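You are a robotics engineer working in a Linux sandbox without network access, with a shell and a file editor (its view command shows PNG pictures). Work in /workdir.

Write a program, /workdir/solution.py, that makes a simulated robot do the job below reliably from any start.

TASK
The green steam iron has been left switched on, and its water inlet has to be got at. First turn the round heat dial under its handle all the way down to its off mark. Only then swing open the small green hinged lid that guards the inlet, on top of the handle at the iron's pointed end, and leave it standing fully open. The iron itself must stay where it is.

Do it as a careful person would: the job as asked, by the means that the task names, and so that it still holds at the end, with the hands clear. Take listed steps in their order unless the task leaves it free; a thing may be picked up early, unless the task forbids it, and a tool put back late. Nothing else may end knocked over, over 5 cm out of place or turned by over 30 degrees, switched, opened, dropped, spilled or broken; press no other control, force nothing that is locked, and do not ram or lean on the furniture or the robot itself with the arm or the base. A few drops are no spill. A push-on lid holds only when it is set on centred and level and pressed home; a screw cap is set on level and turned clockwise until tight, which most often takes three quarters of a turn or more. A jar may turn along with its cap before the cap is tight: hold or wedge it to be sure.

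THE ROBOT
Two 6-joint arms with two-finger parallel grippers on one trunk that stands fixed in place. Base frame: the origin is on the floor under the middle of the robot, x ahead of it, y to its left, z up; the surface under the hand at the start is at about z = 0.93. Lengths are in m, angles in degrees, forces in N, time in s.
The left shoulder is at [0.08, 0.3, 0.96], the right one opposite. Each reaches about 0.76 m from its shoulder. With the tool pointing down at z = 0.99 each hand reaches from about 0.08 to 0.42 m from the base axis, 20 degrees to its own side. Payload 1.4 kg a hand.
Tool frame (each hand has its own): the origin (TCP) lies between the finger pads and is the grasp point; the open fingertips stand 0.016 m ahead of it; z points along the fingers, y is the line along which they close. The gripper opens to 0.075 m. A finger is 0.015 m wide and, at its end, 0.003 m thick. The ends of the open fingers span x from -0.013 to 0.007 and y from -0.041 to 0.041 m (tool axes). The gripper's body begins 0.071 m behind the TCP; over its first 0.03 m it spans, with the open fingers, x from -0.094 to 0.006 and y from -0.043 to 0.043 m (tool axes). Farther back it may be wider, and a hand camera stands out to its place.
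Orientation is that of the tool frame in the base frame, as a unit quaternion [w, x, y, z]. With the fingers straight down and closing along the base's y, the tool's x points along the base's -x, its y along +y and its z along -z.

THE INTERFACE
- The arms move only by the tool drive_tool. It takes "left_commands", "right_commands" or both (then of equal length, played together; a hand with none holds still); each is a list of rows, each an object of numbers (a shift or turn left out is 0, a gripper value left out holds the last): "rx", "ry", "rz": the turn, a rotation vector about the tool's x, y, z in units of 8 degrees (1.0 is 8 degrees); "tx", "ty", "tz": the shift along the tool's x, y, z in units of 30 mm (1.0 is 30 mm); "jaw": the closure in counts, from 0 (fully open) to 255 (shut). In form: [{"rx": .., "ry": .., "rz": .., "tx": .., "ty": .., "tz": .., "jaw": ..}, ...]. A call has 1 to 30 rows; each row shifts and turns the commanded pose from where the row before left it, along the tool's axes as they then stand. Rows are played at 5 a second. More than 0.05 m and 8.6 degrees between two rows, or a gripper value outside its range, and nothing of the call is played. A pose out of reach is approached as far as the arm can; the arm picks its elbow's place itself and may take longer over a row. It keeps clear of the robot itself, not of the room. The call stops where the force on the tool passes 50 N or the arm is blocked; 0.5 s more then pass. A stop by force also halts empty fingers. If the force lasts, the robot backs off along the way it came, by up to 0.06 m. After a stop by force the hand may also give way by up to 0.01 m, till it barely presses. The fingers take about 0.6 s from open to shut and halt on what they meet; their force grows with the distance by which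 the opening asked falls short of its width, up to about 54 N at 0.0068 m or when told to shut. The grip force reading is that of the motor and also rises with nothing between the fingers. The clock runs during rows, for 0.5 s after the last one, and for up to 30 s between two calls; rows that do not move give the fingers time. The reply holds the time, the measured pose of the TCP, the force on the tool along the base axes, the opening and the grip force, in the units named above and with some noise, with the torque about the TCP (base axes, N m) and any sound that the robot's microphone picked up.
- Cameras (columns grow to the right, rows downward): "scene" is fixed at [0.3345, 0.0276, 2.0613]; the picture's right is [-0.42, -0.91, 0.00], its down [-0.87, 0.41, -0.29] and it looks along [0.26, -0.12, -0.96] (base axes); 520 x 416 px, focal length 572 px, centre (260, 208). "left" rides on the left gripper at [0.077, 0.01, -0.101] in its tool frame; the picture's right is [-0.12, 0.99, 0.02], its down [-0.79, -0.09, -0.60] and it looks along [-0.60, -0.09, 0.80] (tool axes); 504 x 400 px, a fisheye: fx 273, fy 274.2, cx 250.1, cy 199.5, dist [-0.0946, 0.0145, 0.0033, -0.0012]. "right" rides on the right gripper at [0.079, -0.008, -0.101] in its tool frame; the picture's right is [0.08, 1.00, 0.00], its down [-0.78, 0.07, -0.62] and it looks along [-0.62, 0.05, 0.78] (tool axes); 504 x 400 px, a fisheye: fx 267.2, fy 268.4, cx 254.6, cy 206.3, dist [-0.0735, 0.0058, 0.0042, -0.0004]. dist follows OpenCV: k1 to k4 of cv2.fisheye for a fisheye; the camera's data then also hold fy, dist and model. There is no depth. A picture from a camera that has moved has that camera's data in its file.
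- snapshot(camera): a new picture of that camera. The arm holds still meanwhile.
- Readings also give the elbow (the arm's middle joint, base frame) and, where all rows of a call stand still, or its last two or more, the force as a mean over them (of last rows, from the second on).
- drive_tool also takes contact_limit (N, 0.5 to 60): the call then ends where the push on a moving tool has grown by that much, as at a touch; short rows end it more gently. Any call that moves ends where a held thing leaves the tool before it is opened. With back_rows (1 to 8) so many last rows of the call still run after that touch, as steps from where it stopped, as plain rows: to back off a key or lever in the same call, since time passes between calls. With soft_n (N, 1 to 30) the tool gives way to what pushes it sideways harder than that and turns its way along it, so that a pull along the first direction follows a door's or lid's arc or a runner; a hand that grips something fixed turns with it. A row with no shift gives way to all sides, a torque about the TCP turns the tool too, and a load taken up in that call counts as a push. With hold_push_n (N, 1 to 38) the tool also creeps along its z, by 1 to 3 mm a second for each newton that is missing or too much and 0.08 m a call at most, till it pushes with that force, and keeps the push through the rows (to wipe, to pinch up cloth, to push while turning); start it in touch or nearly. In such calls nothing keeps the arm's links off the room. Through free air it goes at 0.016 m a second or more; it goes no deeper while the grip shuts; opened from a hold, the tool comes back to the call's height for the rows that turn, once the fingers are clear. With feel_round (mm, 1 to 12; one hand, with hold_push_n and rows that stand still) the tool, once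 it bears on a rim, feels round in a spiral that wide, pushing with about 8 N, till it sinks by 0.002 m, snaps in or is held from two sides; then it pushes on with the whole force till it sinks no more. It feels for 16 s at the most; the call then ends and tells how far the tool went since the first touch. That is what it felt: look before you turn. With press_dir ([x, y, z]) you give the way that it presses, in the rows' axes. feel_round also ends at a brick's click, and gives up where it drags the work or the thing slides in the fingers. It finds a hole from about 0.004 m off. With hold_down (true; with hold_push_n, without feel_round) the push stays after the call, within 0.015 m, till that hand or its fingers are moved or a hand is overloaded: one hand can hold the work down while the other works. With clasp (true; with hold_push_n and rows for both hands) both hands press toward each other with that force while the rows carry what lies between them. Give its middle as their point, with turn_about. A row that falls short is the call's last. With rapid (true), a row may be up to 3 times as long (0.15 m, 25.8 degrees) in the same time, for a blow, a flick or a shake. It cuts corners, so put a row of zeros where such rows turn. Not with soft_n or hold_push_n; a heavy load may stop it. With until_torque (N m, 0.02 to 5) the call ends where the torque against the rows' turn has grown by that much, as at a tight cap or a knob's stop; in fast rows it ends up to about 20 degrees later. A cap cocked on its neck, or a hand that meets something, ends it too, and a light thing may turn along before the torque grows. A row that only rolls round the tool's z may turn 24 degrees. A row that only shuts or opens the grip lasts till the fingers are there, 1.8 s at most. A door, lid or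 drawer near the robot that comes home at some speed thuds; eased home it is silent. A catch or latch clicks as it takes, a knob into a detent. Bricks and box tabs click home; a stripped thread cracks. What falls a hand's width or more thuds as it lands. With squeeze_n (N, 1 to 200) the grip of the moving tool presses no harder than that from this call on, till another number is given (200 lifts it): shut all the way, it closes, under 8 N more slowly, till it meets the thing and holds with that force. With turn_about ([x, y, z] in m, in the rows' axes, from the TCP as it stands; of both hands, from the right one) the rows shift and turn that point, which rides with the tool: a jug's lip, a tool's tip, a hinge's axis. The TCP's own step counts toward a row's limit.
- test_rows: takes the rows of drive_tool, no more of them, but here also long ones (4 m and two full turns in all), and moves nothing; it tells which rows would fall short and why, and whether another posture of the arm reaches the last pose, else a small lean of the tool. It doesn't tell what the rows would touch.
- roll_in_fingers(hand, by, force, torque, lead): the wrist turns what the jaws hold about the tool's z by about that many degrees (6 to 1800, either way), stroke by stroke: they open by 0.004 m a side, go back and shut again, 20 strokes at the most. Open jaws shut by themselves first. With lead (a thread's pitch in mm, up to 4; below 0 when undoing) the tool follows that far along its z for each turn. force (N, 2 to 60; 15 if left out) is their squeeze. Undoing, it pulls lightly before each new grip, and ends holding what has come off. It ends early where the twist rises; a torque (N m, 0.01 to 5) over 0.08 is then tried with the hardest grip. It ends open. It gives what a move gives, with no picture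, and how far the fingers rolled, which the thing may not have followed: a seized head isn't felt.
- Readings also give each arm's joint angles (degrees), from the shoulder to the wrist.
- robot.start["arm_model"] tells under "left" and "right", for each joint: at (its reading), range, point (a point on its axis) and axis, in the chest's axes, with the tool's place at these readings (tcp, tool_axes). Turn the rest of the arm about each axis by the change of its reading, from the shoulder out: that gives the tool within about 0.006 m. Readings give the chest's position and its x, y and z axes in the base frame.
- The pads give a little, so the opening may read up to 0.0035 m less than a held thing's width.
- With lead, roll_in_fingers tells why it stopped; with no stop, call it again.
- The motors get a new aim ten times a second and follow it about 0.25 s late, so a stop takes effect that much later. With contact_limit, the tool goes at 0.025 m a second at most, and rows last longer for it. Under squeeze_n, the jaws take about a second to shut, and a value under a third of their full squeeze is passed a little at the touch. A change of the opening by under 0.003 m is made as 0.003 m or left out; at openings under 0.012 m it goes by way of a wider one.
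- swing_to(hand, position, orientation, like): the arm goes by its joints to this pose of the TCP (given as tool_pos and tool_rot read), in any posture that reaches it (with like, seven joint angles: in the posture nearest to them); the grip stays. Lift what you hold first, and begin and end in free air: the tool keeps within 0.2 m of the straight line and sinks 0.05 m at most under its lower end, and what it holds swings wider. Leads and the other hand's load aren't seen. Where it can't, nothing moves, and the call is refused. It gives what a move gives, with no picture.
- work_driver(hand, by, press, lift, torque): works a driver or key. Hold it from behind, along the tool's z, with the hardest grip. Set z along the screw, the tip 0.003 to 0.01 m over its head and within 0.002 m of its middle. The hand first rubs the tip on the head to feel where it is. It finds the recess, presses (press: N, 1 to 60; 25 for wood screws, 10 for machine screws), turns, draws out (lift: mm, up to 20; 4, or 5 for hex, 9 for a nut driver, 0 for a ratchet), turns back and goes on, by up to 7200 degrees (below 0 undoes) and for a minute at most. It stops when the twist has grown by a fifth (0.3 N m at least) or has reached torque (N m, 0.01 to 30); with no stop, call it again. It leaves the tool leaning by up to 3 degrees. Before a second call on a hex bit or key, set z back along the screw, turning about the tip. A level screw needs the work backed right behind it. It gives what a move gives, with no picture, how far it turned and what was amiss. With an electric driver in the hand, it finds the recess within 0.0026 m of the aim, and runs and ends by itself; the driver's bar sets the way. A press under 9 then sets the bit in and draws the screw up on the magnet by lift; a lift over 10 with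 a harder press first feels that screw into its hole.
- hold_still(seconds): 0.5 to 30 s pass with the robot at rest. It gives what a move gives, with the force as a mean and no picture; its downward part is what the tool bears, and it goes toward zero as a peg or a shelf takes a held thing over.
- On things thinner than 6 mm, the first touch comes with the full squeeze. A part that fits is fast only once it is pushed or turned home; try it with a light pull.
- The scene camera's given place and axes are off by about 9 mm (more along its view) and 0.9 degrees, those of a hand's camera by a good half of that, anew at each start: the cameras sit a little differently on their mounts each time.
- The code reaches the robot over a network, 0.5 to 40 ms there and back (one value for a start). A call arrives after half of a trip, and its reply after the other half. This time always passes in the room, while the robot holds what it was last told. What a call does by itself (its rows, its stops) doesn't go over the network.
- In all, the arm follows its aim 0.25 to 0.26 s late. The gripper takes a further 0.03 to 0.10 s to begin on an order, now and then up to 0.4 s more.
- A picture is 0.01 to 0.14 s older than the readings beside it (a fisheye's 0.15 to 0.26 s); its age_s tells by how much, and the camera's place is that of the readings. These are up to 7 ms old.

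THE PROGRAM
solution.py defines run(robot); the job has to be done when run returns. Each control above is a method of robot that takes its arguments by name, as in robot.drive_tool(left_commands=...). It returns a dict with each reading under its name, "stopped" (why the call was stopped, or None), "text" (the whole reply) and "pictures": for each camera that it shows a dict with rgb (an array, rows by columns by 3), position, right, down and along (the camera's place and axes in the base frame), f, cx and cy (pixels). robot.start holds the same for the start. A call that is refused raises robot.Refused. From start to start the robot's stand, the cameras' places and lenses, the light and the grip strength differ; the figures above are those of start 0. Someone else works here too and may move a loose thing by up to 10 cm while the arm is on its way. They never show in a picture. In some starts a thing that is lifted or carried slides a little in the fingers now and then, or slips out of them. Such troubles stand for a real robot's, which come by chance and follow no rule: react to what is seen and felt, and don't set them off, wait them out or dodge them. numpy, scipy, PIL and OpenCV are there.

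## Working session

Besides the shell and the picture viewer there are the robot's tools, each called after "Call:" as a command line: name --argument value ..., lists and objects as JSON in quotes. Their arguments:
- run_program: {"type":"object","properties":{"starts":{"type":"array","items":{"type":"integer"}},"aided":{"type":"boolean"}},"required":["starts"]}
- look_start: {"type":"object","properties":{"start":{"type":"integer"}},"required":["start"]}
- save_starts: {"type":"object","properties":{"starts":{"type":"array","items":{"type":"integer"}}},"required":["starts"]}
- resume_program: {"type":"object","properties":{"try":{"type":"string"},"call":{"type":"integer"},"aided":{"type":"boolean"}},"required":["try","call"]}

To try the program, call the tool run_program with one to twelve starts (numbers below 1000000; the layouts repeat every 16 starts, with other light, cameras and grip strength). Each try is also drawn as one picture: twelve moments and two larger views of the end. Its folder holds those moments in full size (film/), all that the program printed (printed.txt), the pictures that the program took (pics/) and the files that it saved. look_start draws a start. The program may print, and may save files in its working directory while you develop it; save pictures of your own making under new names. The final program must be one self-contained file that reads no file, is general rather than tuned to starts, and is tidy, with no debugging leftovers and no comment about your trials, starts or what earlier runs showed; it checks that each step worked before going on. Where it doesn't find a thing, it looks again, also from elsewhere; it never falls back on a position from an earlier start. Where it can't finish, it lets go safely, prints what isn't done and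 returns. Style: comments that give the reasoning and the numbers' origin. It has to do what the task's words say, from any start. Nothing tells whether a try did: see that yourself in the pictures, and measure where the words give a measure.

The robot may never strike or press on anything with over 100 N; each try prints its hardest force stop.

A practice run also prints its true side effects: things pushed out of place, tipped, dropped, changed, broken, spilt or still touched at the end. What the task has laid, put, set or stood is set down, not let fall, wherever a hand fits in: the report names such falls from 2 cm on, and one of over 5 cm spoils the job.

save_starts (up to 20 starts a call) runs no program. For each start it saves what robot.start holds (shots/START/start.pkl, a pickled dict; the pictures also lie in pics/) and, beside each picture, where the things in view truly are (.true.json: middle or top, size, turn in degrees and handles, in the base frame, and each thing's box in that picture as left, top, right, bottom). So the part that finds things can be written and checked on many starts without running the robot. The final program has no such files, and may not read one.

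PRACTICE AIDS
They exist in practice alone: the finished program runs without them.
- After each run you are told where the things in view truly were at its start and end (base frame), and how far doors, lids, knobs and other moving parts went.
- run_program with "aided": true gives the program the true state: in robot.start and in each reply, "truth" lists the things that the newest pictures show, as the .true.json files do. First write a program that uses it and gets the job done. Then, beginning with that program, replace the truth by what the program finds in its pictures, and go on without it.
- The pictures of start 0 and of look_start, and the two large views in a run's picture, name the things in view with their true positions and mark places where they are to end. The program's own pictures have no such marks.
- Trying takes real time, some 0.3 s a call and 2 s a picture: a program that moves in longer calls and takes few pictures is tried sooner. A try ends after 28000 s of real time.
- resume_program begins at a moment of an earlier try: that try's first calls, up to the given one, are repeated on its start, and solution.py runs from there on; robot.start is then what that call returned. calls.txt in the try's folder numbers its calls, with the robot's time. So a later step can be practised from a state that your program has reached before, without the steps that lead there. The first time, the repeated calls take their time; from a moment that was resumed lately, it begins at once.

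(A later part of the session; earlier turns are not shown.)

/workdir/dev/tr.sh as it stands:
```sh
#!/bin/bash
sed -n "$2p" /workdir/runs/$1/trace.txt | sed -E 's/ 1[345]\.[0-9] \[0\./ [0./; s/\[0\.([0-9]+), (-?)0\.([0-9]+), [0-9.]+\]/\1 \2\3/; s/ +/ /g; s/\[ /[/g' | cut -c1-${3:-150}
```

```bash
cd /workdir && dev/tr.sh 029_start115 20,62 100; echo; dev/tr.sh 029_start107 18,36 80;  echo; grep -n -B7 TROUBLE runs/029_start121/trace.txt | sed -E 's/ +/ /g' | cut -c1-250
```

```text
 f 10.0 2/60 off 1 [-0.2 -27.5 7.1] F [12.1 -4.8 17. ] 89.2 682 -014 slid [-5. -0.1 0.6] 0.79
 f 10.8 2/60 off 1 [-0.3 -27.4 7.1] F [13.6 -5.3 16.2] 88.9 682 -014 slid [-5.1 -0.3 0.4] 0.79
 f 11.8 3/60 off 1 [-1.6 -27.1 7.2] F [13.2 -5.3 17.6] 86.5 682 -014 slid [-5.2 -0.3 0.3] 0.80
 f 12.5 8/60 off 1 [-7. -26.8 7.2] F [12.6 -3.3 16.5] 80.9 682 -014 slid [-4.9 -0.3 0.6] 0.80
 f 12.2 17/60 off 3 [-16.2 -25.7 7.1] F [10.1 -2.5 16. ] 61.5 682 -014 slid [-4.3 -0.1 0.5] 0.82
 f 6.1 23/60 off 5 [-22.7 -21.9 7.4] F [4.5 -7.3 13.7] 51.3 682 -014 slid [-2.2 0.8 -0.4] 0.80
 f 5.6 28/60 off 4 [-26. -17.6 7.4] F [2.9 -8.7 14. ] 45.5 682 -014 slid [-0.7 1.2 -0.6] 0.77
 f 5.4 31/60 off 4 [-27.2 -14.6 7.4] F [4. -10.1 14.2] 41.5 682 -014 slid [0.3 1.6 -0.7] 0.78
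 f 5.6 34/60 off 3 [-27.9 -10.2 7.4] F [2. -10.3 13.4] 37.4 682 -014 slid [0.1 1.5 -0.8] 0.76
 f 5.9 36/60 off 3 [-28.3 -8.9 7.4] F [2.7 -10.6 14.1] 35.2 682 -014 slid [0.4 1.7 -0.8] 0.75
 f 6.4 36/60 off 3 [-28.4 -8.3 7.3] F [1. -11.5 15.2] 34.0 682 -014 slid [0.5 2.1 -1. ] 0.78
 f 7.4 36/60 off 3 [-28.4 -8. 7.3] F [-0.5 -10.8 17.2] 33.6 682 -014 slid [0.5 2.3 -0.8] 0.75
 [s29 c70 0.80] [34.6 -67.3 56.1] step [0.1 -2. 2.2] 0.1
 read {'angle': np.int64(32), 'score': 0.291, 'truth': [33.4, 14.8]}
 [s30 c73 0.84] [-20.9 -16.7 23.3] step [-1.1 0.1 -1. ] -0.2
 f 0.0 0/33 off 1 [-22. -15.6 7.3] F [3.9 -8.8 11.3] 33.2 682 -014 slid [-0.4 0.7 -0.9] 0.81
 f 1.2 1/33 off 1 [-22.1 -15.4 7.3] F [1.9 -5.2 14. ] 32.9 682 -014 slid [1.1 1.4 -0.7] 0.80
 f 2.0 1/33 off 1 [-22.2 -15.4 7.2] F [3.3 -8. 13.1] 32.9 682 -014 slid [-0.1 1. -0.8] 0.79
 f 3.0 1/33 off 1 [-22.3 -15.1 7.3] F [2.6 -6.9 15.6] 32.5 682 -014 slid [0.2 1.3 -0.6] 0.79
 f 4.0 1/33 off 1 [-22.5 -14.8 7.2] F [3.8 -8.7 15.4] 31.7 682 -014 slid [-0.1 1.3 -0.8] 0.78
 f 5.0 2/33 off 1 [-22.6 -14.5 7.3] F [3. -9. 17.8] 31.1 682 -014 slid [-0.2 1.7 -0.8] 0.79
 f 5.8 4/33 off 1 [-23.6 -12.1 7.3] F [3.2 -8. 17.6] 26.5 682 -014 slid [-1.2 1.2 -0.5] 0.80
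 f 6.2 6/33 off 1 [-24.3 -10.2 7.2] F [3.3 -9.3 18.3] 22.9 682 -014 slid [-1.1 1.1 -0.8] 0.78
 f 6.8 8/33 off 1 [-25. -8.1 7.3] F [3.5 -9.6 17.3] 18.9 682 -014 slid [-0.7 1.2 -0.6] 0.77
 f 7.2 11/33 off 1 [-25.5 -5.9 7.3] F [2.6 -9.3 18.3] 14.7 682 -014 slid [-0.2 1.4 -0.8] 0.78
 f 7.5 14/33 off 1 [-25.7 -2.8 7.3] F [0.9 -8.4 17. ] 9.1 682 -014 slid [0. 1.5 -0.8] 0.76
 f 7.8 19/33 off 2 [-25.3 1.9 7.4] F [-0.2 -7.8 17.3] 0.6 682 -014 slid [0. 1.9 -0.5] 0.77
 f 7.5 19/33 off 2 [-25.3 2.3 7.3] F [1.5 -14. 17.8] -0.0 682 -014 slid [0.6 2.3 -0.8] 0.77
 f 8.5 20/33 off 2 [-25.3 2.8 7.3] F [0.2 -12.6 18.9] -0.0 682 -014 slid [0.7 2.6 -1.1] 0.77
 [s45 c108 0.82] [36.3 -66.3 55.1] step [0.4 -2.5 2.3] 0.0
 read {'angle': np.int64(0), 'score': 0.295, 'truth': [0.0, 14.6]}
 posture {'side': 'right', 'posture': (70, 15, 90)}
 [s46 c110 0.75] [120.7 -62.2 59. ] step [-0.2 -2.5 -1.2] 0.0
 read {'angle': np.int64(15), 'score': 0.581, 'truth': [0.0, 14.6]}
 [s47 c113 0.68] [146.2 -4.3 33.1] step [0.1 0.6 0.3] -0.5
 [140.5 -2.8 31. ] F [2.1 -4.1 0.7] 0.0 682 -014
 [141.8 -3. 22.5] F [-1.7 2.6 -0.3] 0.0 682 -014
 f 0.0 0/45 off 3 [132.8 -4.5 32.4] F [-0.1 -0.4 -2.4] 0.0 682 -014 slid [0.3 -0.5 0.8] 0.69
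 f 0.5 5/45 off 2 [131.7 -1.5 39.9] F [-1.1 1.3 -1.9] 0.0 27.7 682 -014 slid [0.9 -0.5 0.7] 0.60
 f 0.4 7/45 off 1 [130.5 -2. 42.4] F [-0.8 -0.1 -2.9] 0.0 32.3 682 -014 slid [0.5 -0.6 1. ] 0.61
 f 0.6 12/45 off 2 [130.1 -1.5 48.2] F [0.8 -0.5 -2.3] 0.0 43.1 682 -014 slid [0.5 -0.2 0.6] 0.64
 f 0.5 17/45 off 3 [128.1 -0.8 52.8] F [1.8 -0.1 -2.5] 0.0 53.0 682 -014 slid [0.4 0. 0.6] 0.59
 f 0.4 18/45 off 2 [127.4 -0.8 53.8] F [1.1 0.2 -2.8] 0.0 56.0 682 -014 slid [0.5 0.2 0.7] 0.57

 f 6.2 7/60 off 0 [-5.6 -26.4 7.7] F [7.9 -6.2 14.4] 88.8 7 047 slid [-5.5 -0.3 
 f 7.2 7/60 off 0 [-5.6 -26.4 7.8] F [8.8 -3.5 14.8] 88.7 7 047 slid [-6.5 -0.4 
 f 8.2 7/60 off 0 [-5.7 -26.4 7.6] F [10.5 -6.3 16.3] 88.5 7 047 slid [-6.7 -0.5
 f 9.2 15/60 off 4 [-15.2 -26.8 7.6] F [7. -1. 17.5] 73.6 7 047 slid [-7.6 -0.5 
 f 4.6 23/60 off 9 [-25.6 -25.1 7.8] F [3.3 -5.3 12. ] 66.1 7 047 slid [-3.3 0.4
 f 2.3 26/60 off 9 [-28.4 -21.4 7.8] F [0.6 -5.8 10.7] 58.7 7 047 slid [-1.1 1.5
 f 2.6 28/60 off 8 [-29.6 -19.2 7.8] F [0.2 -7.3 10.6] 54.4 701 047 slid [-0.7 1
 f 3.1 30/60 off 8 [-30.8 -16.6 7.8] F [0.8 -8.1 10.7] 49.6 701 047 slid [-0.5 1
 f 3.6 32/60 off 8 [-31.6 -14.4 7.8] F [-1.9 -5.6 13. ] 45.7 701 047 slid [-0.8 
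 f 4.1 34/60 off 8 [-32.1 -12.7 7.8] F [0.9 -9. 11.3] 42.7 701 047 slid [-0.8 1.
 f 4.6 35/60 off 7 [-32.6 -10.6 7.7] F [-0.9 -9.6 11.6] 39.3 701 047 slid [-0.8 
 f 5.3 36/60 off 7 [-32.8 -9.4 7.7] F [-1.2 -7.9 13.3] 37.0 701 047 slid [-1. 2.
 f 6.1 37/60 off 7 [-33. -8.3 7.7] F [-2.9 -6.7 14.6] 34.6 701 047 slid [-1. 2.4
 f 6.8 39/60 off 7 [-33.3 -6.6 7.6] F [-0.3 -9.5 13.7] 30.9 701 047 slid [-1.3 2
 f 7.3 40/60 off 7 [-33.5 -4.5 7.6] F [-1.3 -8.5 14.4] 25.9 701 047 slid [-1.2 2
 f 8.1 42/60 off 7 [-33.5 -2.4 7.7] F [-3.9 -7.2 15.7] 21.4 701 047 slid [-0.7 3
 f 8.6 44/60 off 6 [-33.4 0.1 7.6] F [-4.1 -6.7 16. ] 15.9 701 047 slid [0.3 4.5
 f 9.1 46/60 off 6 [-32.9 2.8 7.7] F [-5.5 -5.4 16.6] 9.7 701 047 slid [0.9 5.1 
 f 9.6 50/60 off 5 [-31.3 6.8 7.8] F [-4.1 -9.2 16. ] -0.0 701 047 slid [1.4 6.4

32- f 5.0 51/60 off 2 [-23.9 5.8 7.5] F [ -2.8 -11.9 13.9] -0.0 14.8 [0.722, 0.035, 0.884] slid [0.5 0.7 2.2] 0.60
33- f 6.0 51/60 off 2 [-23.9 5.7 7.5] F [-1.7 -8.2 14.8] -0.0 14.8 [0.722, 0.035, 0.884] slid [0.6 0.9 2.4] 0.57
34- [s31 c81 0.66] [ 34.6 -69.2 58.2] step [ 0.8 -1. -1.6] 0.4
35- read {'angle': np.int64(0), 'score': 0.29, 'truth': [0.0, 14.8]}
36- posture {'side': 'left', 'posture': (62, 15, 90)}
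37- [s32 c83 0.67] [121.4 -62. 59.9] step [-0.5 -0.5 1.3] -0.1
38- read {'angle': np.int64(15), 'score': 0.638, 'truth': [0.0, 14.8]}
39: [s33 c86 0.49] [147.1 -6.7 38.6] TROUBLE {'why': "the iron isn't where it was seen before"}
```

```bash
cd /workdir && wc -l src/*.py dev/hook.py && cat src/a_vision.py src/b_models.py
```

```text
  288 src/a_vision.py
  183 src/b_models.py
  320 src/c_arm.py
  326 src/d_job.py
   50 dev/hook.py
 1167 total
import cv2
import numpy as np
from scipy.interpolate import PchipInterpolator, interp1d
from scipy.optimize import least_squares
from scipy.spatial.transform import Rotation

MM = 0.001
DEG = np.pi / 180


class Unfinished(Exception):
    """A step cannot be completed; the message says why."""


class Hopeless(Unfinished):
    """Trying the step again would only do harm."""


# ---------------------------------------------------------------------------
# Poses are 4 x 4 matrices.
# ---------------------------------------------------------------------------

def pose(shift=(0, 0, 0), turn=(0, 0, 0)):
    out = np.eye(4)
    out[:3, :3] = cv2.Rodrigues(np.array(turn, float))[0]
    out[:3, 3] = shift
    return out


def pose_from_axes(origin, axes):
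    out = pose(origin)
    u, _, vt = np.linalg.svd(np.array(axes, float).T)   # the given axes are rounded
    out[:3, :3] = u @ vt
    return out


def inverse(frame):
    return np.linalg.inv(frame)


def apply(frame, points):
    return np.asarray(points, float) @ frame[:3, :3].T + frame[:3, 3]


def difference(a, b):
    """The shift and the turn, in a's axes, that take pose a to pose b."""
    step = inverse(a) @ b
    return np.r_[step[:3, 3], Rotation.from_matrix(step[:3, :3]).as_rotvec()]


def steps_between(a, b, stride, turn):
    """Poses on the straight way from a to b, no more than a stride and a turn apart."""
    way = difference(a, b)
    count = int(max(np.linalg.norm(way[:3]) / stride, np.linalg.norm(way[3:]) / turn)) + 1
    return [a @ pose(share * way[:3], share * way[3:]) for share in np.arange(1, count + 1) / count]


def unit(vectors):
    return vectors / (np.linalg.norm(vectors, axis=-1, keepdims=True) + 1e-15)


def pointing(place, heading, pitch, roll):
    """A tool pose from its compass heading, its dip below level and its roll (degrees).
    At no roll the fingers close sideways and the camera hangs below them."""
    return (pose(place, (0, 0, heading * DEG)) @ pose(turn=(0, (90 + pitch) * DEG, 0))
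            @ pose(turn=(0, 0, roll * DEG)))


# ---------------------------------------------------------------------------
# Pictures
# ---------------------------------------------------------------------------

class View:
    """A picture with its lens, and the means to find edges in it."""

    def __init__(self, picture):
        self.frame = pose_from_axes(picture["position"],
                                    [picture[k] for k in ("right", "down", "along")])
        self.focal = np.array([picture["f"], picture.get("fy", picture["f"])])
        self.centre = np.array([picture["cx"], picture["cy"]])
        fisheye = picture.get("model") == "fisheye"
        self.bend = np.r_[picture["dist"][::-1], 1] if fisheye else None
        self.lab = cv2.cvtColor(np.float32(picture["rgb"]) / 255, cv2.COLOR_RGB2Lab)
        # Green against red counts double: it parts the iron from wood and from beige.
        self.colour = cv2.GaussianBlur(self.lab * np.float32([1, 2, 1]), (0, 0), 0.7)
        self.usable = np.zeros(self.lab.shape[:2], np.uint8)
        self.usable[4:-4, 4:-4] = 1
        if fisheye:     # its corners are black from about one focal length outwards
            rows, columns = np.indices(self.usable.shape)
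            self.usable[np.hypot(columns - self.centre[0], rows - self.centre[1])
                        > 0.95 * self.focal[0]] = 0
        self._edge_maps = None

    def pixels(self, points):
        """Where points given in the camera's frame appear."""
        if self.bend is None:
            return points[..., :2] / points[..., 2:] * self.focal + self.centre
        radius = np.hypot(points[..., 0], points[..., 1]) + 1e-12
        angle = np.arctan2(radius, points[..., 2])
        stretch = angle * np.polyval(self.bend, np.minimum(angle, 1.3) ** 2) / radius
        return points[..., :2] * stretch[..., None] * self.focal + self.centre

    def ray(self, pixel):
        """The direction, in the camera's frame, that a pixel looks in."""
        flat = (np.asarray(pixel, float) - self.centre) / self.focal
        if self.bend is None:
            return unit(np.r_[flat, 1])
        angle = radius = np.linalg.norm(flat)
        for _ in range(10):
            angle = radius / np.polyval(self.bend, min(angle, 1.3) ** 2)
        return np.r_[unit(flat) * np.sin(angle), np.cos(angle)]

    def sample(self, image, pixels):
        pixels = np.float32(pixels)
        grid = pixels if pixels.ndim == 3 else pixels[None]
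        values = cv2.remap(image, grid[..., 0], grid[..., 1], cv2.INTER_LINEAR,
                           borderMode=cv2.BORDER_REPLICATE)
        return values if pixels.ndim == 3 else values[0]

    def edge_maps(self):
        """For eight directions: how much more edge runs that way than across it (half size)."""
        if self._edge_maps is None:
            dx, dy = (cv2.Sobel(self.colour, -1, *order, scale=0.25) for order in ((1, 0), (0, 1)))
            maps = []
            for angle in np.arange(8) * np.pi / 8:
                step = np.linalg.norm(dx * np.cos(angle) + dy * np.sin(angle), axis=2)
                across = np.linalg.norm(dy * np.cos(angle) - dx * np.sin(angle), axis=2)
                edge = np.float32(np.maximum(step - 1.5 * across, 0) / (step + 8))
                maps.append(cv2.GaussianBlur(cv2.dilate(edge, np.ones((3, 3))), (0, 0), 1)[::2, ::2])
            self._edge_maps = np.array(maps)
        return self._edge_maps

    def nearest_edges(self, outline, reach):
        """For each outline point: how far out along its normal an edge lies, and its weight."""
        steps = np.arange(-reach - 1, reach + 1.01, 0.5)
        line = outline.pixel[:, None] + steps[None, :, None] * outline.normal[:, None]
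        along = outline.normal[:, None, ::-1] * [1.2, -1.2]
        colour = sum(self.sample(self.colour, line + k * along) for k in (-1, 0, 1)) / 3
        change, steps = colour[:, 4:] - colour[:, :-4], steps[2:-2]
        size = np.linalg.norm(change, axis=2)
        # Leaving a dark part, the picture should get lighter or redder.
        trust = np.where(outline.sense[:, None] * (change[..., 0] + change[..., 1]) < 0, 0.35, 1)
        peak = np.zeros(size.shape, bool)
        peak[:, 1:-1] = (size[:, 1:-1] >= size[:, :-2]) & (size[:, 1:-1] > size[:, 2:])
        merit = peak * trust * size / (size + 8) * np.exp(-(steps / reach) ** 2)
        i, k = np.arange(len(size)), merit.argmax(1).clip(1, len(steps) - 2)
        before, top, after = size[i, k - 1], size[i, k], size[i, k + 1]
        offset = steps[k] + 0.25 * np.clip((before - after) / (before - 2 * top + after - 1e-9), -1, 1)
        # Grain makes steps of about 2 Lab units; from 10 on an edge is certain.
        return offset, peak[i, k] * trust[i, k] * np.clip((top - 2) / 8, 0, 1)


def take_view(robot, camera):
    return View(robot.snapshot(camera=camera)["pictures"][camera])


# ---------------------------------------------------------------------------
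# Shapes, and matching their outlines to pictures
# ---------------------------------------------------------------------------

DARK, BEIGE, AMBER = range(3)


class Outline:
    """Visible outline points: on the shape, in the picture, their outward normals there,
    the part they belong to and whether it gets lighter (1) or darker (-1) outwards."""

    def __init__(self, *columns):
        self.columns = columns
        self.point, self.pixel, self.normal, self.part, self.sense = columns

    def __getitem__(self, chosen):
        return Outline(*(column[chosen] for column in self.columns))

    def __len__(self):
        return len(self.point)


class Shape:
    """A solid made of parts, each a tone and a stack of rings of points (mm)."""

    def __init__(self, parts):
        corners, faces, edges, part = [], [], [], []
        for number, (_, rings) in enumerate(parts):
            caps = np.repeat(rings[[0, -1]].mean(1, keepdims=True), rings.shape[1], 1)
            grid = np.concatenate([caps[:1], rings, caps[1:]]) * MM
            here = np.arange(grid[..., 0].size).reshape(grid.shape[:2]) + len(corners)
            beside = np.roll(here, -1, 1)
            face = here[:-1] - len(corners) + len(faces)
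            corners.extend(grid.reshape(-1, 3))
            faces.extend(np.stack([here[:-1], beside[:-1], beside[1:], here[1:]], -1).reshape(-1, 4))
            # An edge is its two corners and the two faces that meet in it.
            edges.extend(np.stack([beside[:-1], beside[1:], face, np.roll(face, -1, 1)], -1).reshape(-1, 4))
            edges.extend(np.stack([here[1:-1], beside[1:-1], face[:-1], face[1:]], -1).reshape(-1, 4))
            part.extend([number] * face.size)
        self.corners, self.faces, self.edges, self.part = map(np.array, (corners, faces, edges, part))
        self.tone = np.array([tone for tone, _ in parts])[self.part]
        quad = self.corners[self.faces]
        self.middle = quad.mean(1)
        area = np.cross(quad[:, 2] - quad[:, 0], quad[:, 3] - quad[:, 1])
        outwards = np.sign(np.bincount(self.part, (area * self.middle).sum(1)))
        self.normal = unit(area) * outwards[self.part, None]

    def outline(self, view, placed):
        """The outline that view would show, with the shape at `placed` in the camera's frame."""
        eye = inverse(placed)[:3, 3]
        depth = np.linalg.norm(self.middle - eye, axis=1)
        away = ((self.middle - eye) * self.normal).sum(1) / depth
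        # Paint the face numbers far to near, at double size, to learn what hides what.
        height, width = view.usable.shape
        painted = np.full((2 * height, 2 * width), -1, np.int32)
        quads = np.int32(np.round(view.pixels(apply(placed, self.corners)) * 16))[self.faces]
        front = np.flatnonzero(away < 0)
        for face in front[np.argsort(-depth[front])]:
            cv2.fillConvexPoly(painted, quads[face], int(face), shift=3)

        a, b, left, right = self.edges[(away[self.edges[:, 2]] < 0) != (away[self.edges[:, 3]] < 0)].T
        point = (self.corners[a] + self.corners[b]) / 2
        out = unit(self.normal[left] * abs(away[right, None]) + self.normal[right] * abs(away[left, None]))
        pixel = view.pixels(apply(placed, point))
        normal = unit(view.pixels(apply(placed, point + 1e-4 * out)) - pixel)

        def face_at(distance):
            column, row = np.int32(np.round(2 * (pixel + distance * normal))).T
            return painted[row.clip(0, 2 * height - 1), column.clip(0, 2 * width - 1)]

        inner, outer = face_at(-0.8), face_at(1.2)
        stands_out = ((depth[outer] > np.linalg.norm(point - eye, axis=1) - 2 * MM)
                      & (self.tone[outer] != self.tone[left]))
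        column, row = np.int32(pixel).T
        seen = ((inner >= 0) & (self.part[inner] == self.part[left]) & ((outer < 0) | stands_out)
                & (view.usable[row.clip(0, height - 1), column.clip(0, width - 1)] > 0)
                & (abs(normal).sum(1) > 0.5))
        sense = np.where(outer < 0, self.tone[left] == DARK, np.sign(self.tone[outer] - self.tone[left]))
        found = Outline(point, pixel, normal, self.part[left], sense)[seen]
        cells = np.c_[found.pixel // 3, np.round(found.normal)]     # one point in 3 px is enough
        return found[np.unique(cells, axis=0, return_index=True)[1]]


def search(view, shape, guesses, reach):
    """Slide each guess's outline up to `reach` px about the picture.
    Returns (score, pose) of each guess's best place, the best first."""
    half = int(reach) // 2
    maps = np.pad(view.edge_maps(), ((0, 0), (half, half + 1), (half, half + 1)))
    results = []
    for placed in guesses:
        outline = shape.outline(view, placed)
        if len(outline) < 30:
            continue
        ways = np.int32(np.round(np.arctan2(outline.normal[:, 1], outline.normal[:, 0]) * 8 / np.pi)) % 8
        score = sum(maps[way, row:row + 2 * half + 1, column:column + 2 * half + 1]
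                    for way, (column, row) in zip(ways, np.int32(np.round(outline.pixel / 2))))
        row, column = np.unravel_index(score.argmax(), score.shape)
        middle = outline.pixel.mean(0)
        swing = np.cross(view.ray(middle), view.ray(middle + 2 * np.array([column - half, row - half])))
        results.append((score.max() / (len(outline) + 20), pose(turn=swing) @ placed))
    return sorted(results, key=lambda result: -result[0])


def pixel_rates(view, outline, placed, motions):
    """How fast the outline points move along their normals for each given motion of them."""
    return np.stack([((view.pixels(apply(placed, outline.point + 1e-6 * motion)) - outline.pixel)
                      * outline.normal).sum(1) / 1e-6 for motion in motions], 1)


def fit(sightings, placed, doubt, reaches=(8, 6, 4, 3, 3, 2.5, 2.5)):
    """Pull a pose onto the edges of (view, shape) pairs that share it.
    `doubt` (m, rad) is how far off the pose may be, `reaches` the px searched in each round.
    Returns the share of the outline that lies on edges, the pose and its covariance."""
    first, stiffness = placed, np.diag(np.repeat(doubt, 3) ** -2.0)
    for reach in reaches:
        firmness, pull, hits = stiffness.copy(), stiffness @ difference(placed, first), []
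        for view, shape in sightings:
            outline = shape.outline(view, placed)
            if len(outline) < 30:
                return 0.0, first, inverse(stiffness)
            offset, weight = view.nearest_edges(outline, reach)
            rates = pixel_rates(view, outline, placed,
                                [*np.eye(3), *(np.cross(axis, outline.point) for axis in np.eye(3))])
            hits.extend(weight * (abs(offset) < 1.2))
            weight = weight / (1 + (3 * offset / reach) ** 2) ** 2
            firmness += rates.T @ (rates * weight[:, None])
            pull += rates.T @ (weight * offset)
        step = np.linalg.solve(firmness, pull)
        placed = placed @ pose(step[:3], step[3:])
    return float(np.mean(hits)), placed, inverse(firmness)


# ---------------------------------------------------------------------------
# The iron and the fingers, as measured in close pictures from many sides
# ---------------------------------------------------------------------------

# The iron's frame: origin under the dial's middle, x towards the pointed end, z up.
# Sizes are mm on an iron 315 mm long; the size of the one at hand is measured in the run.
# A part is its squareness (2 is round) and its cross sections: middle (x, z), half axis
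# within the iron's middle plane (x, z) and half width.
SEAM_Z = -52.2      # where the green body ends above the sole
BODY = 2.95, [(x, SEAM_Z, 0, height, width) for x, height, width in (
    (-137.7, 33.9, 66.9), (-120, 41.5, 71), (-100, 46.1, 71.1), (-40, 51.9, 65.6), (20, 51.4, 59.2),
    (60, 50.6, 53.3), (100, 49.4, 42.3), (130, 41, 26.9), (155, 23.3, 13.1), (174, 4.3, 2.5))]
HANDLE = 3.05, [(-95.1, 46.9, 0.9, 17.5, 19.6), (-49.6, 51.9, 0.2, 15, 18.1), (-6.1, 52.6, 5.9, 15.2, 18.5),
                (41.3, 43.8, -0.2, 15.7, 22.9), (72.2, 37.3, 0.8, 19.3, 21.6), (104.1, 24, 6.8, 16, 22.2),
                (129.1, 2.5, 7.7, 12, 21.1), (145.8, -24.2, 7, 9.6, 15.9), (167.5, -45.8, 1.5, 1.9, 6.5)]
REAR_POST = 5, [(-104.3, -25, 29.9, 0, 32.6), (-104.1, -4.9, 28.2, 0, 32.3), (-108.1, 11, 21.4, 0, 27.6),
                (-102.9, 45, 21.6, 0, 28.4), (-106.4, 62, 15.6, 0, 28.4), (-112.1, 67.6, 9.2, 0, 23.8)]
FRONT_POST = 3, [(91.6, -10, 44.5, 0, 20.6), (91.1, 16, 27.7, 0, 20.7), (81.1, 25.3, 26.9, 0, 18.2)]
STEAM_BUTTON = 2.4, [(40, 62.8, 10.6, -1.5, 11.9), (40.3, 66.7, 10.3, -1, 11.2)]
SPRAY_BUTTON = 2, [(68.8, 57, 7.4, -1.9, 7.7), (70.4, 61.8, 5.6, -1.8, 5.6)]
DIAL_TOP, DIAL_RADIUS = 4.8, 34.0
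DIAL = 2, [(0, -1, 34.8, 0, 34.8), (0, DIAL_TOP, DIAL_RADIUS, 0, DIAL_RADIUS)]
# Two radial ribs stand on the dial. At the off stop they point these ways (degrees
# anticlockwise from x); more heat turns them anticlockwise, by up to DIAL_RANGE.
RIBS_AT_OFF, DIAL_RANGE = np.array([30, 150]), 270
RIB_FROM, RIB_TO, RIB_HALF_WIDTH, RIB_TOP = 21, 33, 2.8, 7.8
# The lid is given from its hinge, as it lies when it is 15 degrees ajar.
HINGE = np.array([89.7, 0, 51.3])
LID = 4, [(0, -0.5, 1.2, 2.7, 12.8), (14.9, -2.5, 0.4, 1.9, 14.2), (32.7, -8.4, 0.5, 2.1, 13.9),
          (41.6, -12.4, 0.7, 1.7, 6.5)]
LID_AS_GIVEN, LID_RANGE = 15, 85

# A finger's cross sections in the tool frame (mm): z, x from and to, y from and to.
FINGER = [(16, -3.5, 1.5, 0, 2), (12, -10.6, 6.3, 0, 1.8), (-13.7, -33.8, 6.3, 1, 6.3),
          (-53, -57.6, 6.3, 1.9, 22.6), (-66, -60, 6.3, 2.7, 23.5)]


def rings(part, around, count):
    squareness, sections = part[0], np.array(part[1], float)
    way = np.r_[0, np.cumsum(np.linalg.norm(np.diff(sections[:, :2], axis=0), axis=1))]
    x, z, dx, dz, width = PchipInterpolator(way, sections)(np.linspace(0, way[-1], count)).T[:, :, None]
    angle = np.linspace(0, 2 * np.pi, around, endpoint=False)
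    radius = (abs(np.cos(angle)) ** squareness + abs(np.sin(angle)) ** squareness) ** (-1 / squareness)
    a, b = radius * np.cos(angle), radius * np.sin(angle)
    return np.stack([x + dx * a, width * b, z + dz * a], -1)


def lid_frame(opening):
    """The lid's pose on the iron (mm) when it is open by so many degrees."""
    return pose(HINGE, (0, (LID_AS_GIVEN - opening) * DEG, 0))


def iron_shape(opening=LID_AS_GIVEN, fine=2):
    """The whole iron; its part 0 is the lid."""
    body = rings(BODY, 24 * fine, 30 * fine)
    body[..., 2] = np.maximum(body[..., 2], SEAM_Z)
    return Shape([(DARK, apply(lid_frame(opening), rings(LID, 10 * fine, 10 * fine))), (DARK, body),
                  (BEIGE, rings(HANDLE, 12 * fine, 30 * fine)), (DARK, rings(REAR_POST, 14 * fine, 12 * fine)),
                  (DARK, rings(FRONT_POST, 12 * fine, 5 * fine)), (BEIGE, rings(DIAL, 32 * fine, 2)),
                  (AMBER, rings(STEAM_BUTTON, 12 * fine, 2)), (DARK, rings(SPRAY_BUTTON, 8 * fine, 2))])


def finger_shape(opening):
    z = np.r_[np.arange(16, 12, -1), np.arange(12, -67, -1.5)]
    table = np.array(FINGER, float)[::-1].T
    x0, x1, y0, y1 = (np.interp(z, table[0], column) for column in table[1:])
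    finger = np.stack([np.c_[x1, y0, z], np.c_[x1, y1, z], np.c_[x0, y1, z], np.c_[x0, y0, z]], 1)
    finger[..., 1] += opening / 2 / MM
    return Shape([(DARK, finger), (DARK, finger * [1, -1, 1])])


def hide_gripper(view, tool, opening=None):
    """Mark the gripper's body as unusable in a hand picture, and the fingers too if their
    opening is given. `tool` is the tool frame in the camera's."""
    hidden = np.zeros_like(view.usable)
    block = [(x, y, z) for x in (8, -90) for y in np.linspace(-48, 48, 5) for z in (-62, -130)]
    cv2.fillConvexPoly(hidden, cv2.convexHull(np.int32(view.pixels(apply(tool, np.array(block) * MM)))), 1)
    if opening is not None:
        fingers = finger_shape(opening)
        for quad in np.int32(view.pixels(apply(tool, fingers.corners)))[fingers.faces]:
            cv2.fillConvexPoly(hidden, quad, 1)
    view.usable[cv2.dilate(hidden, np.ones((11, 11))) > 0] = 0


WORK_HEIGHTS = np.arange(0.72, 1.1, 0.05)      # from a low table to a high counter


def green_patches(view):
    """Pixels at which the iron may be, the likeliest first."""
    # Under any colour cast the iron is darker than the picture's median, hardly yellower, and
    # greener by about 9 Lab units.
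    lab = cv2.GaussianBlur(view.lab, (0, 0), 1.2) - np.median(view.lab[view.usable > 0], axis=0)
    green = (lab[..., 0] < 5) * (abs(lab[..., 2] + 4) < 10) * np.clip((-lab[..., 1] - 2) / 7, 0, 1)
    # Laid out at table height, a cell to a centimetre, an iron-sized patch of that counts and a
    # whole floor of it does not. Nor does the robot's dark trunk, or what is far beyond its reach.
    x, y = np.mgrid[-100:101, -130:131] / 100
    pixels = view.pixels(apply(inverse(view.frame), np.dstack([x, y, 0 * x + WORK_HEIGHTS.mean()])))
    green = view.sample(np.float32(green), pixels)
    patch = cv2.GaussianBlur(green, (0, 0), 5) - 1.3 * cv2.GaussianBlur(green, (0, 0), 16)
    from_trunk = np.hypot(x, np.maximum(abs(y) - 0.3, 0))
    patch[(view.sample(view.usable, pixels) == 0) | (from_trunk < 0.25) | (from_trunk > 1)] = -2
    for _ in range(4):
        _, best, _, (column, row) = cv2.minMaxLoc(patch)
        if best > -2:
            yield pixels[row, column]
        cv2.circle(patch, (column, row), 12, -2.0, -1)


def spot_iron(view):
    """Find the iron in a picture from afar. Returns None, or its pose in the camera's frame if it
    were of the model's size: one picture cannot tell size from distance."""
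    rough, fine, to_camera = iron_shape(fine=1), iron_shape(), inverse(view.frame)
    # On the iron at least three quarters of the outline lie on edges, elsewhere about half at best.
    best, found = 0.62, None
    for spot in green_patches(view):
        ray = view.frame[:3, :3] @ view.ray(spot)
        places = [view.frame[:3, 3] + ray * (z - view.frame[2, 3]) / ray[2] for z in WORK_HEIGHTS]
        guesses = [to_camera @ pose(place, (0, 0, heading * DEG))
                   for place in places for heading in range(0, 360, 10)]
        reach = 0.11 * view.focal[0] / np.linalg.norm(np.mean(places, 0) - view.frame[:3, 3])
        for _, placed in search(view, rough, guesses, reach)[:4]:
            for _ in range(2):      # it stands level: take out the tilt that the fit adds
                share, placed, _ = fit([(view, fine)], placed, (0.05, 0.03), (6, 4, 3, 2.5))
                placed = to_camera @ levelled(view.frame @ placed)
            note("spot", share=share, placed=placed)
            if share > best:
                best, found = share, placed
    note("scene", share=best)
    return found


def heading_of(frame):
    return np.arctan2(frame[1, 0], frame[0, 0])


def levelled(frame):
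    return pose(frame[:3, 3], (0, 0, heading_of(frame)))


def resized(placed, size):
    """The pose of an iron of another size that looks the same from the camera."""
    out = placed.copy()
    out[:3, 3] *= size
    return out


def dial_scores(view, placed, settings):
    """For each setting of the dial: how much darker the picture is where the ribs' sides would
    be than just beside the ribs. Their tops look like the dial's face and tell nothing."""
    foot = np.array([(RIB_FROM, -RIB_HALF_WIDTH), (RIB_TO, -RIB_HALF_WIDTH),
                     (RIB_TO, RIB_HALF_WIDTH), (RIB_FROM, RIB_HALF_WIDTH)])
    rib = np.array([[(*(a + along * (b - a)), DIAL_TOP + up * (RIB_TOP - DIAL_TOP))
                     for along in np.linspace(0.1, 0.9, 6) for up in (0.3, 0.7)]
                    for a, b in zip(foot, np.roll(foot, -1, 0))])
    areas = np.cross(np.c_[np.roll(foot, -1, 0) - foot, np.zeros(4)], [0, 0, 1])
    lightness = np.log(view.colour[..., 0] + 10)    # ratios hold under any light

    def brightness(angle):
        turned = placed @ pose(turn=(0, 0, angle * DEG))
        facing = np.maximum(((inverse(turned)[:3, 3] - rib.mean(1) * MM) * areas).sum(1), 0)
        pixels = view.pixels(apply(turned, rib * MM))
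        if not view.sample(view.usable, pixels).all():
            return np.nan
        return view.sample(lightness, pixels).mean(1) @ facing / facing.sum()

    # 18 degrees to either side is clear of a rib. Both ribs should show, so neither counts past 0.3.
    left, middle, right = (np.vectorize(brightness)(settings[:, None] + RIBS_AT_OFF + side) for side in (-18, 0, 18))
    return np.nan_to_num(0.3 * np.tanh(((left + right) / 2 - middle) / 0.3)).mean(1)


def lid_scores(view, placed, openings):
    """For each opening of the lid: the share of its outline that lies on edges."""
    lid, scores = Shape([(DARK, rings(LID, 20, 20))]), []
    for opening in openings:
        outline = lid.outline(view, placed @ resized(lid_frame(opening), MM))
        if len(outline) < 10:
            scores.append(0)
            continue
        offset, weight = view.nearest_edges(outline, 3)
        scores.append(np.mean(weight * np.exp(-(offset / 1.5) ** 2)))
    return np.array(scores)
```

```bash
cd /workdir && cat src/c_arm.py
```

```text
# ---------------------------------------------------------------------------
# An arm
# ---------------------------------------------------------------------------

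JOINTS = [0, 1, 3, 4, 5, 6]     # the readings list seven joints; the third is a dummy
# Friction leaves each joint this far short of its command, whichever way it last moved
# (medians of command against reading over many free moves).
JOINT_LAG = np.array([0.15, 0.62, 0.5, 0.53, 0.22, 0.32]) * DEG
# The joints are springs (N m/rad; commanding a press by these makes the force read true), so
# soft that a newton at the fingertips takes a centimetre of command.
STIFFNESS = np.array([80, 80, 80, 10, 10, 10])
# The camera shows give that the motors don't read: a share of the springs' strain, and some
# play in the two joints that gravity doesn't load.
BENDING, PLAY = 0.06, np.array([0.13, 0, 0, 0, 0.1, 0]) * DEG
NO_PUSH = np.zeros(3)
# The arm is straight at an elbow angle of 12 degrees; below 45 its readings get less true.
LEAST_ELBOW, EASY_ELBOW = 20 * DEG, 45 * DEG
TIP = np.array([0, 0, 13]) * MM     # the middle of the shut fingers' rounded end
OUTSTRETCHED = np.array([30, 95, -20, 90, 0]) * DEG     # all joints but the first
OPEN, SHUT = 0, 255


class Arm:
    """Moves one arm so that its joints come to read the angles asked for."""

    def __init__(self, robot, side):
        self.robot, self.side, self.reply = robot, side, robot.start
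        model = robot.start["arm_model"][side]
        chest = pose_from_axes(robot.start["chest position"], robot.start["chest axes"])
        self.rest = np.radians(model["at"])[JOINTS]
        self.low, self.high = (np.radians(model["range"])[JOINTS] + [DEG, -DEG]).T
        self.low[2] = LEAST_ELBOW
        self.pivots = apply(chest, np.array(model["point"])[JOINTS])
        self.axes = unit(np.array(model["axis"])[JOINTS] @ chest[:3, :3].T)
        self.rest_tool = chest @ pose_from_axes(model["tcp"], model["tool_axes"])
        self.sag = np.zeros(6)      # how far the joints hang off their commands on the whole
        self.adrift = False         # whether the robot has changed the commanded pose by itself
        self.take_over()

    def reading(self, name):
        return np.array(self.reply[f"{self.side}_{name}"])

    def read_tool(self):
        return pose(self.reading("tool_pos"), Rotation.from_quat(np.roll(self.reading("tool_rot"), -1)).as_rotvec())

    def read_joints(self):
        """Worked out from the tool's pose, which is given ten times finer than the angles are."""
        return self.solve(self.read_tool(), np.radians(self.reading("joint angles"))[JOINTS], limits=False)

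    def joints(self):
        return self.read_joints() - self.give()

    def learn_sag(self):
        """To be called after a move in free air."""
        if self.adrift:
            self.command, self.adrift = self.tool(self.read_joints() + self.sag + self.lead), False
        else:
            self.sag += 0.35 * np.clip(self.goal - self.joints(), -JOINT_LAG, JOINT_LAG)

    def take_over(self):
        """Carry on from wherever the arm stands."""
        self.command, self.goal = self.read_tool(), self.read_joints()
        self.lead, self.push = np.zeros(6), NO_PUSH

    def chain(self, joints):
        """The tool's pose, and a point and the direction of each joint's axis."""
        moved, pivots, axes = np.eye(4), [], []
        for pivot, axis, angle in zip(self.pivots, self.axes, joints - self.rest):
            pivots.append(apply(moved, pivot))
            axes.append(moved[:3, :3] @ axis)
            turn = pose(turn=axis * angle)
            turn[:3, 3] = pivot - turn[:3, :3] @ pivot
            moved = moved @ turn
        return moved @ self.rest_tool, np.array(pivots), np.array(axes)

    def tool(self, joints):
        return self.chain(joints)[0]

    def solve(self, target, joints, limits=True):
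        """The joint angles, near the given ones, that come closest to a tool pose."""
        low, high = (self.low, self.high) if limits else (-np.inf, np.inf)
        for _ in range(40):
            tool, pivots, axes = self.chain(joints)
            # A turn counts as the way that it moves the wrist, 0.2 m behind the tool.
            miss = (difference(tool, target).reshape(2, 3) @ tool[:3, :3].T * [[1], [0.2]]).ravel()
            rates = np.vstack([np.cross(axes, tool[:3, 3] - pivots).T, 0.2 * axes.T])
            for _ in range(2):      # once more without the joints that press on their limits
                step = np.linalg.solve(rates.T @ rates + 1e-4 * np.eye(6), rates.T @ miss)
                rates[:, np.where(step < 0, joints <= low, joints >= high)] = 0
            if abs(step).max() < 2e-5:
                break
            joints = (joints + step * min(1, 0.3 / abs(step).max())).clip(low, high)
        return joints

    def play(self, commands, jaw=None):
        """Send joint commands, as a rule one to a row. Returns whether all of them ran."""
        rows = []
        for joints in commands:
            for target in steps_between(self.command, self.tool(joints), 45 * MM, 8 * DEG):
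                step = difference(self.command, target) / np.repeat([30 * MM, 8 * DEG], 3)
                rows.append(dict(zip(("tx", "ty", "tz", "rx", "ry", "rz"), map(float, step))))
                self.command = target
        if jaw is not None:
            rows[0]["jaw"] = jaw
        for first in range(0, len(rows), 30):
            self.reply = self.robot.drive_tool(**{f"{self.side}_commands": rows[first:first + 30]})
            self.adrift |= bool(self.reply["stopped"]) or "out of reach" in self.reply["text"]
            if self.reply["stopped"]:
                self.take_over()
                return False
        return True

    def strain(self):
        """How far the commands must lead the joints for the fingertips to give their push."""
        tool, pivots, axes = self.chain(self.goal)
        return np.cross(axes, apply(tool, TIP) - pivots) @ self.push / STIFFNESS

    def give(self):
        return BENDING * self.strain() + PLAY * np.clip((self.lead + self.strain()) / JOINT_LAG, -1, 1)

    def aim(self):
        """The command that holds the joints at their goal."""
        return self.goal + self.sag + self.lead + self.strain() + self.give()

    def follow(self, path, push=NO_PUSH):
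        """Go through joint angles, one set to a row, while the fingertips' push (N, base axes)
        changes evenly to the one given. Each command also leads by the joint's lag."""
        rows = max(len(path), int(np.linalg.norm(push - self.push) / 1.2) + 1)
        path = interp1d(np.linspace(0, 1, len(path) + 1), [self.goal, *path], axis=0)(np.linspace(0, 1, rows + 1))
        commands = []
        for joints, self.push in zip(path[1:], np.linspace(self.push, push, rows + 1)[1:]):
            # The lead swaps sides over the first 0.15 degrees of a joint's way back.
            share = np.minimum(abs(joints - self.goal) / (0.15 * DEG), 1)
            self.lead += share * (np.sign(joints - self.goal) * JOINT_LAG - self.lead)
            self.goal = joints
            commands.append(self.aim())
        return self.play(commands + 2 * commands[-1:])      # time to come to rest

    def set_jaw(self, jaw):
        self.play([self.aim()] * 5, jaw)


# ---------------------------------------------------------------------------
# Hand and eye
# ---------------------------------------------------------------------------

# The readings are off mainly by a fixed angle at each joint, most at the wrist; with those
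# known they give the camera's pose to about 0.7 mm and 0.15 degrees. An error of the first
# joint only shifts where the iron seems to be, so it needn't be known.
JOINT_DOUBT = np.array([0.02, 0.6, 0.8, 2, 2, 3]) * DEG
POSE_NOISE = np.repeat([0.7 * MM, 0.15 * DEG], 3)
USUAL_SIZE, SIZE_DOUBT = 0.95, 0.07
GOOD_FIT = 0.55


class Hand:
    """An arm with its camera, which places the fingertips in the iron's frame.

    Each look gives the iron's pose relative to the camera. From several looks follow the iron's
    size and the errors of the joints' readings, and then the iron's place for this arm."""

    def __init__(self, arm):
        self.arm = arm
        self.offsets = np.zeros(6)      # true joint angles less their readings
        self.size = USUAL_SIZE
        self.iron = None                # the iron's pose in the base frame
        self.mount = None               # the camera's pose in the tool frame
        self.shape = iron_shape()
        self.view = self.placed = None  # the last picture, and the model's pose in it
        self.raised = None              # joint angles with the hand lifted near the trunk

    # -- moving

    def at(self, place, heading, pitch, roll):
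        """The fingertips' pose for a place (model mm) and a direction in the iron's frame."""
        return self.iron @ pointing(np.array(place) * MM * self.size, heading, pitch, roll)

    def tips(self, joints):
        return self.arm.tool(joints + self.offsets) @ pose(TIP)

    def where(self):
        """The fingertips' place on the model (mm), by the readings."""
        return (inverse(self.iron) @ self.tips(self.arm.joints()))[:3, 3] / (MM * self.size)

    def joints_for(self, tips, near):
        """Joint angles for a pose of the fingertips, and by how much they miss its place (m)."""
        joints = self.arm.solve(tips @ pose(-TIP), near + self.offsets)
        joints = (joints - self.offsets).clip(self.arm.low, self.arm.high)
        return joints, np.linalg.norm(difference(self.tips(joints), tips)[:3])

    def reaching(self, tips):
        """Like joints_for, but found from a typical outstretched posture."""
        x, y, _ = tips[:3, 3] - self.arm.pivots[0]
        return self.joints_for(tips, np.r_[np.arctan2(y, x) * self.arm.axes[0, 2], OUTSTRETCHED])

    def outwards(self):
        """The heading from the shoulder to the iron, in the iron's frame (degrees)."""
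        x, y, _ = -apply(inverse(self.iron), self.arm.pivots[0])
        return np.arctan2(y, x) / DEG

    def viewpoint(self, place, heading, pitch, roll):
        """Joint angles for a look, from as much farther off and flatter as the arm's reach demands."""
        back = -10 * np.array([np.cos(self.outwards() * DEG), np.sin(self.outwards() * DEG), 0])
        for step in range(30):
            joints, miss = self.reaching(self.at(place + step * back, heading, pitch - 1.5 * step, roll))
            if miss < MM and joints[2] > EASY_ELBOW:
                return joints
        raise Unfinished("the iron is out of reach")

    def move(self, targets, stride=20 * MM, push=NO_PUSH):
        """Take the fingertips through poses in straight lines, `stride` to a row at most."""
        path = [self.arm.goal]
        for target in targets:
            for tips in steps_between(self.tips(path[-1]), target, stride, 5.5 * DEG):
                joints, miss = self.joints_for(tips, path[-1])
                if miss > 8 * MM:
                    raise Unfinished("the iron is out of reach")
                path.append(joints)
        if not self.arm.follow(path[1:], self.iron[:3, :3] @ push):
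            raise Unfinished("the arm met something on its way")

    def swing(self, stations):
        """Go through sets of joint angles, with all joints turning together."""
        path = [self.arm.goal]
        for joints in stations:
            tools = [self.arm.tool(each) for each in np.linspace(path[-1], joints, 21)]
            steps = np.array([difference(a, b) for a, b in zip(tools, tools[1:])]).reshape(-1, 2, 3)
            rows = int(20 * (np.linalg.norm(steps, axis=2) / [26 * MM, 5 * DEG]).max()) + 1
            path.extend(np.linspace(path[-1], joints, rows + 1)[1:])
        if not self.arm.follow(path[1:]):
            raise Unfinished("the arm met something on its way")

    # -- seeing

    def picture(self):
        return take_view(self.arm.robot, self.arm.side)

    def find_fingers(self):
        """Correct the camera's given place on the gripper from how the fingers appear, open and
        shut: their known gap gives the distance. They are left shut, as a single finger."""
        sightings = []
        for jaw in (OPEN, SHUT):
            self.arm.set_jaw(jaw)
            sightings.append((self.picture(), finger_shape(self.arm.reading("gripper_width"))))
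        given = inverse(sightings[-1][0].frame) @ self.arm.read_tool()
        # The given place is off by up to a centimetre, the given axes only by half a degree.
        _, slid = search(*sightings[0], [given @ pose((-0.6 * d, 0, 0.8 * d)) for d in np.arange(-8, 9, 4) * MM], 30)[0]
        tool = pose(slid[:3, 3] - given[:3, 3]) @ given
        for view, _ in sightings:
            hide_gripper(view, tool)
        share, tool, _ = fit(sightings, tool, (5 * MM, 0.1 * DEG))
        if share < GOOD_FIT:
            return False
        self.mount = inverse(tool)
        return True

    def sight(self, guesses, reach):
        """Take a picture and find the iron near one of the guesses, which are poses in its own frame.
        Returns the joints' readings, the model's pose in the camera and its covariance."""
        view, joints = self.picture(), self.arm.joints()
        hide_gripper(view, inverse(self.mount), self.arm.reading("gripper_width"))
        to_camera = inverse(self.arm.tool(joints + self.offsets) @ self.mount)
        guesses = [resized(to_camera @ self.iron @ guess, 1 / self.size) for guess in guesses]
        starts = guesses[:1] + [placed for _, placed in search(view, self.shape, guesses, reach)[:4]]
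        fits = [fit([(view, self.shape)], placed, (20 * MM, 3 * DEG)) for placed in starts]
        _, placed, _ = max(fits, key=lambda result: result[0])
        share, placed, covariance = fit([(view, self.shape)], placed, (20 * MM, 3 * DEG), (4, 3, 2.5, 2.5))
        note("sight", share=share, view=view, placed=placed, hand=self)
        if share < GOOD_FIT:
            return None
        self.view, self.placed = view, placed
        return joints, placed, covariance

    def misfit(self, sighting, offsets, iron, size):
        """How far a sighting is from what these values predict, in standard deviations."""
        joints, placed, covariance = sighting
        expected = resized(inverse(self.arm.tool(joints + offsets) @ self.mount) @ iron, 1 / size)
        # The arm's noise turns the camera about itself, which both turns and shifts the iron.
        lever = np.eye(6)
        lever[:3, 3:] = np.cross(np.eye(3), inverse(placed)[:3, 3])
        # Neighbouring outline points err alike: about four count as one.
        spread = 4 * covariance + (lever * POSE_NOISE ** 2) @ lever.T
        return np.linalg.solve(np.linalg.cholesky(spread), difference(placed, expected))

    def calibrate(self, sightings):
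        """Find the joint errors, the iron's pose and its size that explain all sightings.
        Returns the worst one's misfit, which is large if the iron was moved between them."""
        level = levelled(self.iron)

        def unpack(values):
            return values[:6], level @ pose(values[6:9], values[9:12]), USUAL_SIZE + values[12]

        def misfits(values):
            return np.array([self.misfit(each, *unpack(values)) for each in sightings])

        doubt = np.r_[JOINT_DOUBT, 0.2, 0.2, 0.2, 0.4 * DEG, 0.4 * DEG, 1, SIZE_DOUBT]
        first = np.r_[self.offsets, np.zeros(6), self.size - USUAL_SIZE]
        best = least_squares(lambda values: np.r_[misfits(values).ravel(), values / doubt], first, method="lm").x
        self.offsets, self.iron, self.size = unpack(best)
        note("calibrate", hand=self, misfit=np.linalg.norm(misfits(best), axis=1))
        return np.linalg.norm(misfits(best), axis=1).max()

    def look(self):
        """Place the iron anew from one picture. Returns how far it seems to have moved (m),
        or None if it isn't near where it was."""
        sighting = self.sight([pose()], 24)
        if sighting is None:
            return None
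        doubt = np.r_[6 * MM, 6 * MM, 3 * MM, 0.15 * DEG, 0.15 * DEG, 3 * DEG]

        def misfit(step):
            return np.r_[self.misfit(sighting, self.offsets, self.iron @ pose(step[:3], step[3:]), self.size),
                         step / doubt]

        step = least_squares(misfit, np.zeros(6), method="lm").x
        self.iron = self.iron @ pose(step[:3], step[3:])
        note("look", hand=self, step=step)
        return np.linalg.norm(step[:3])
```

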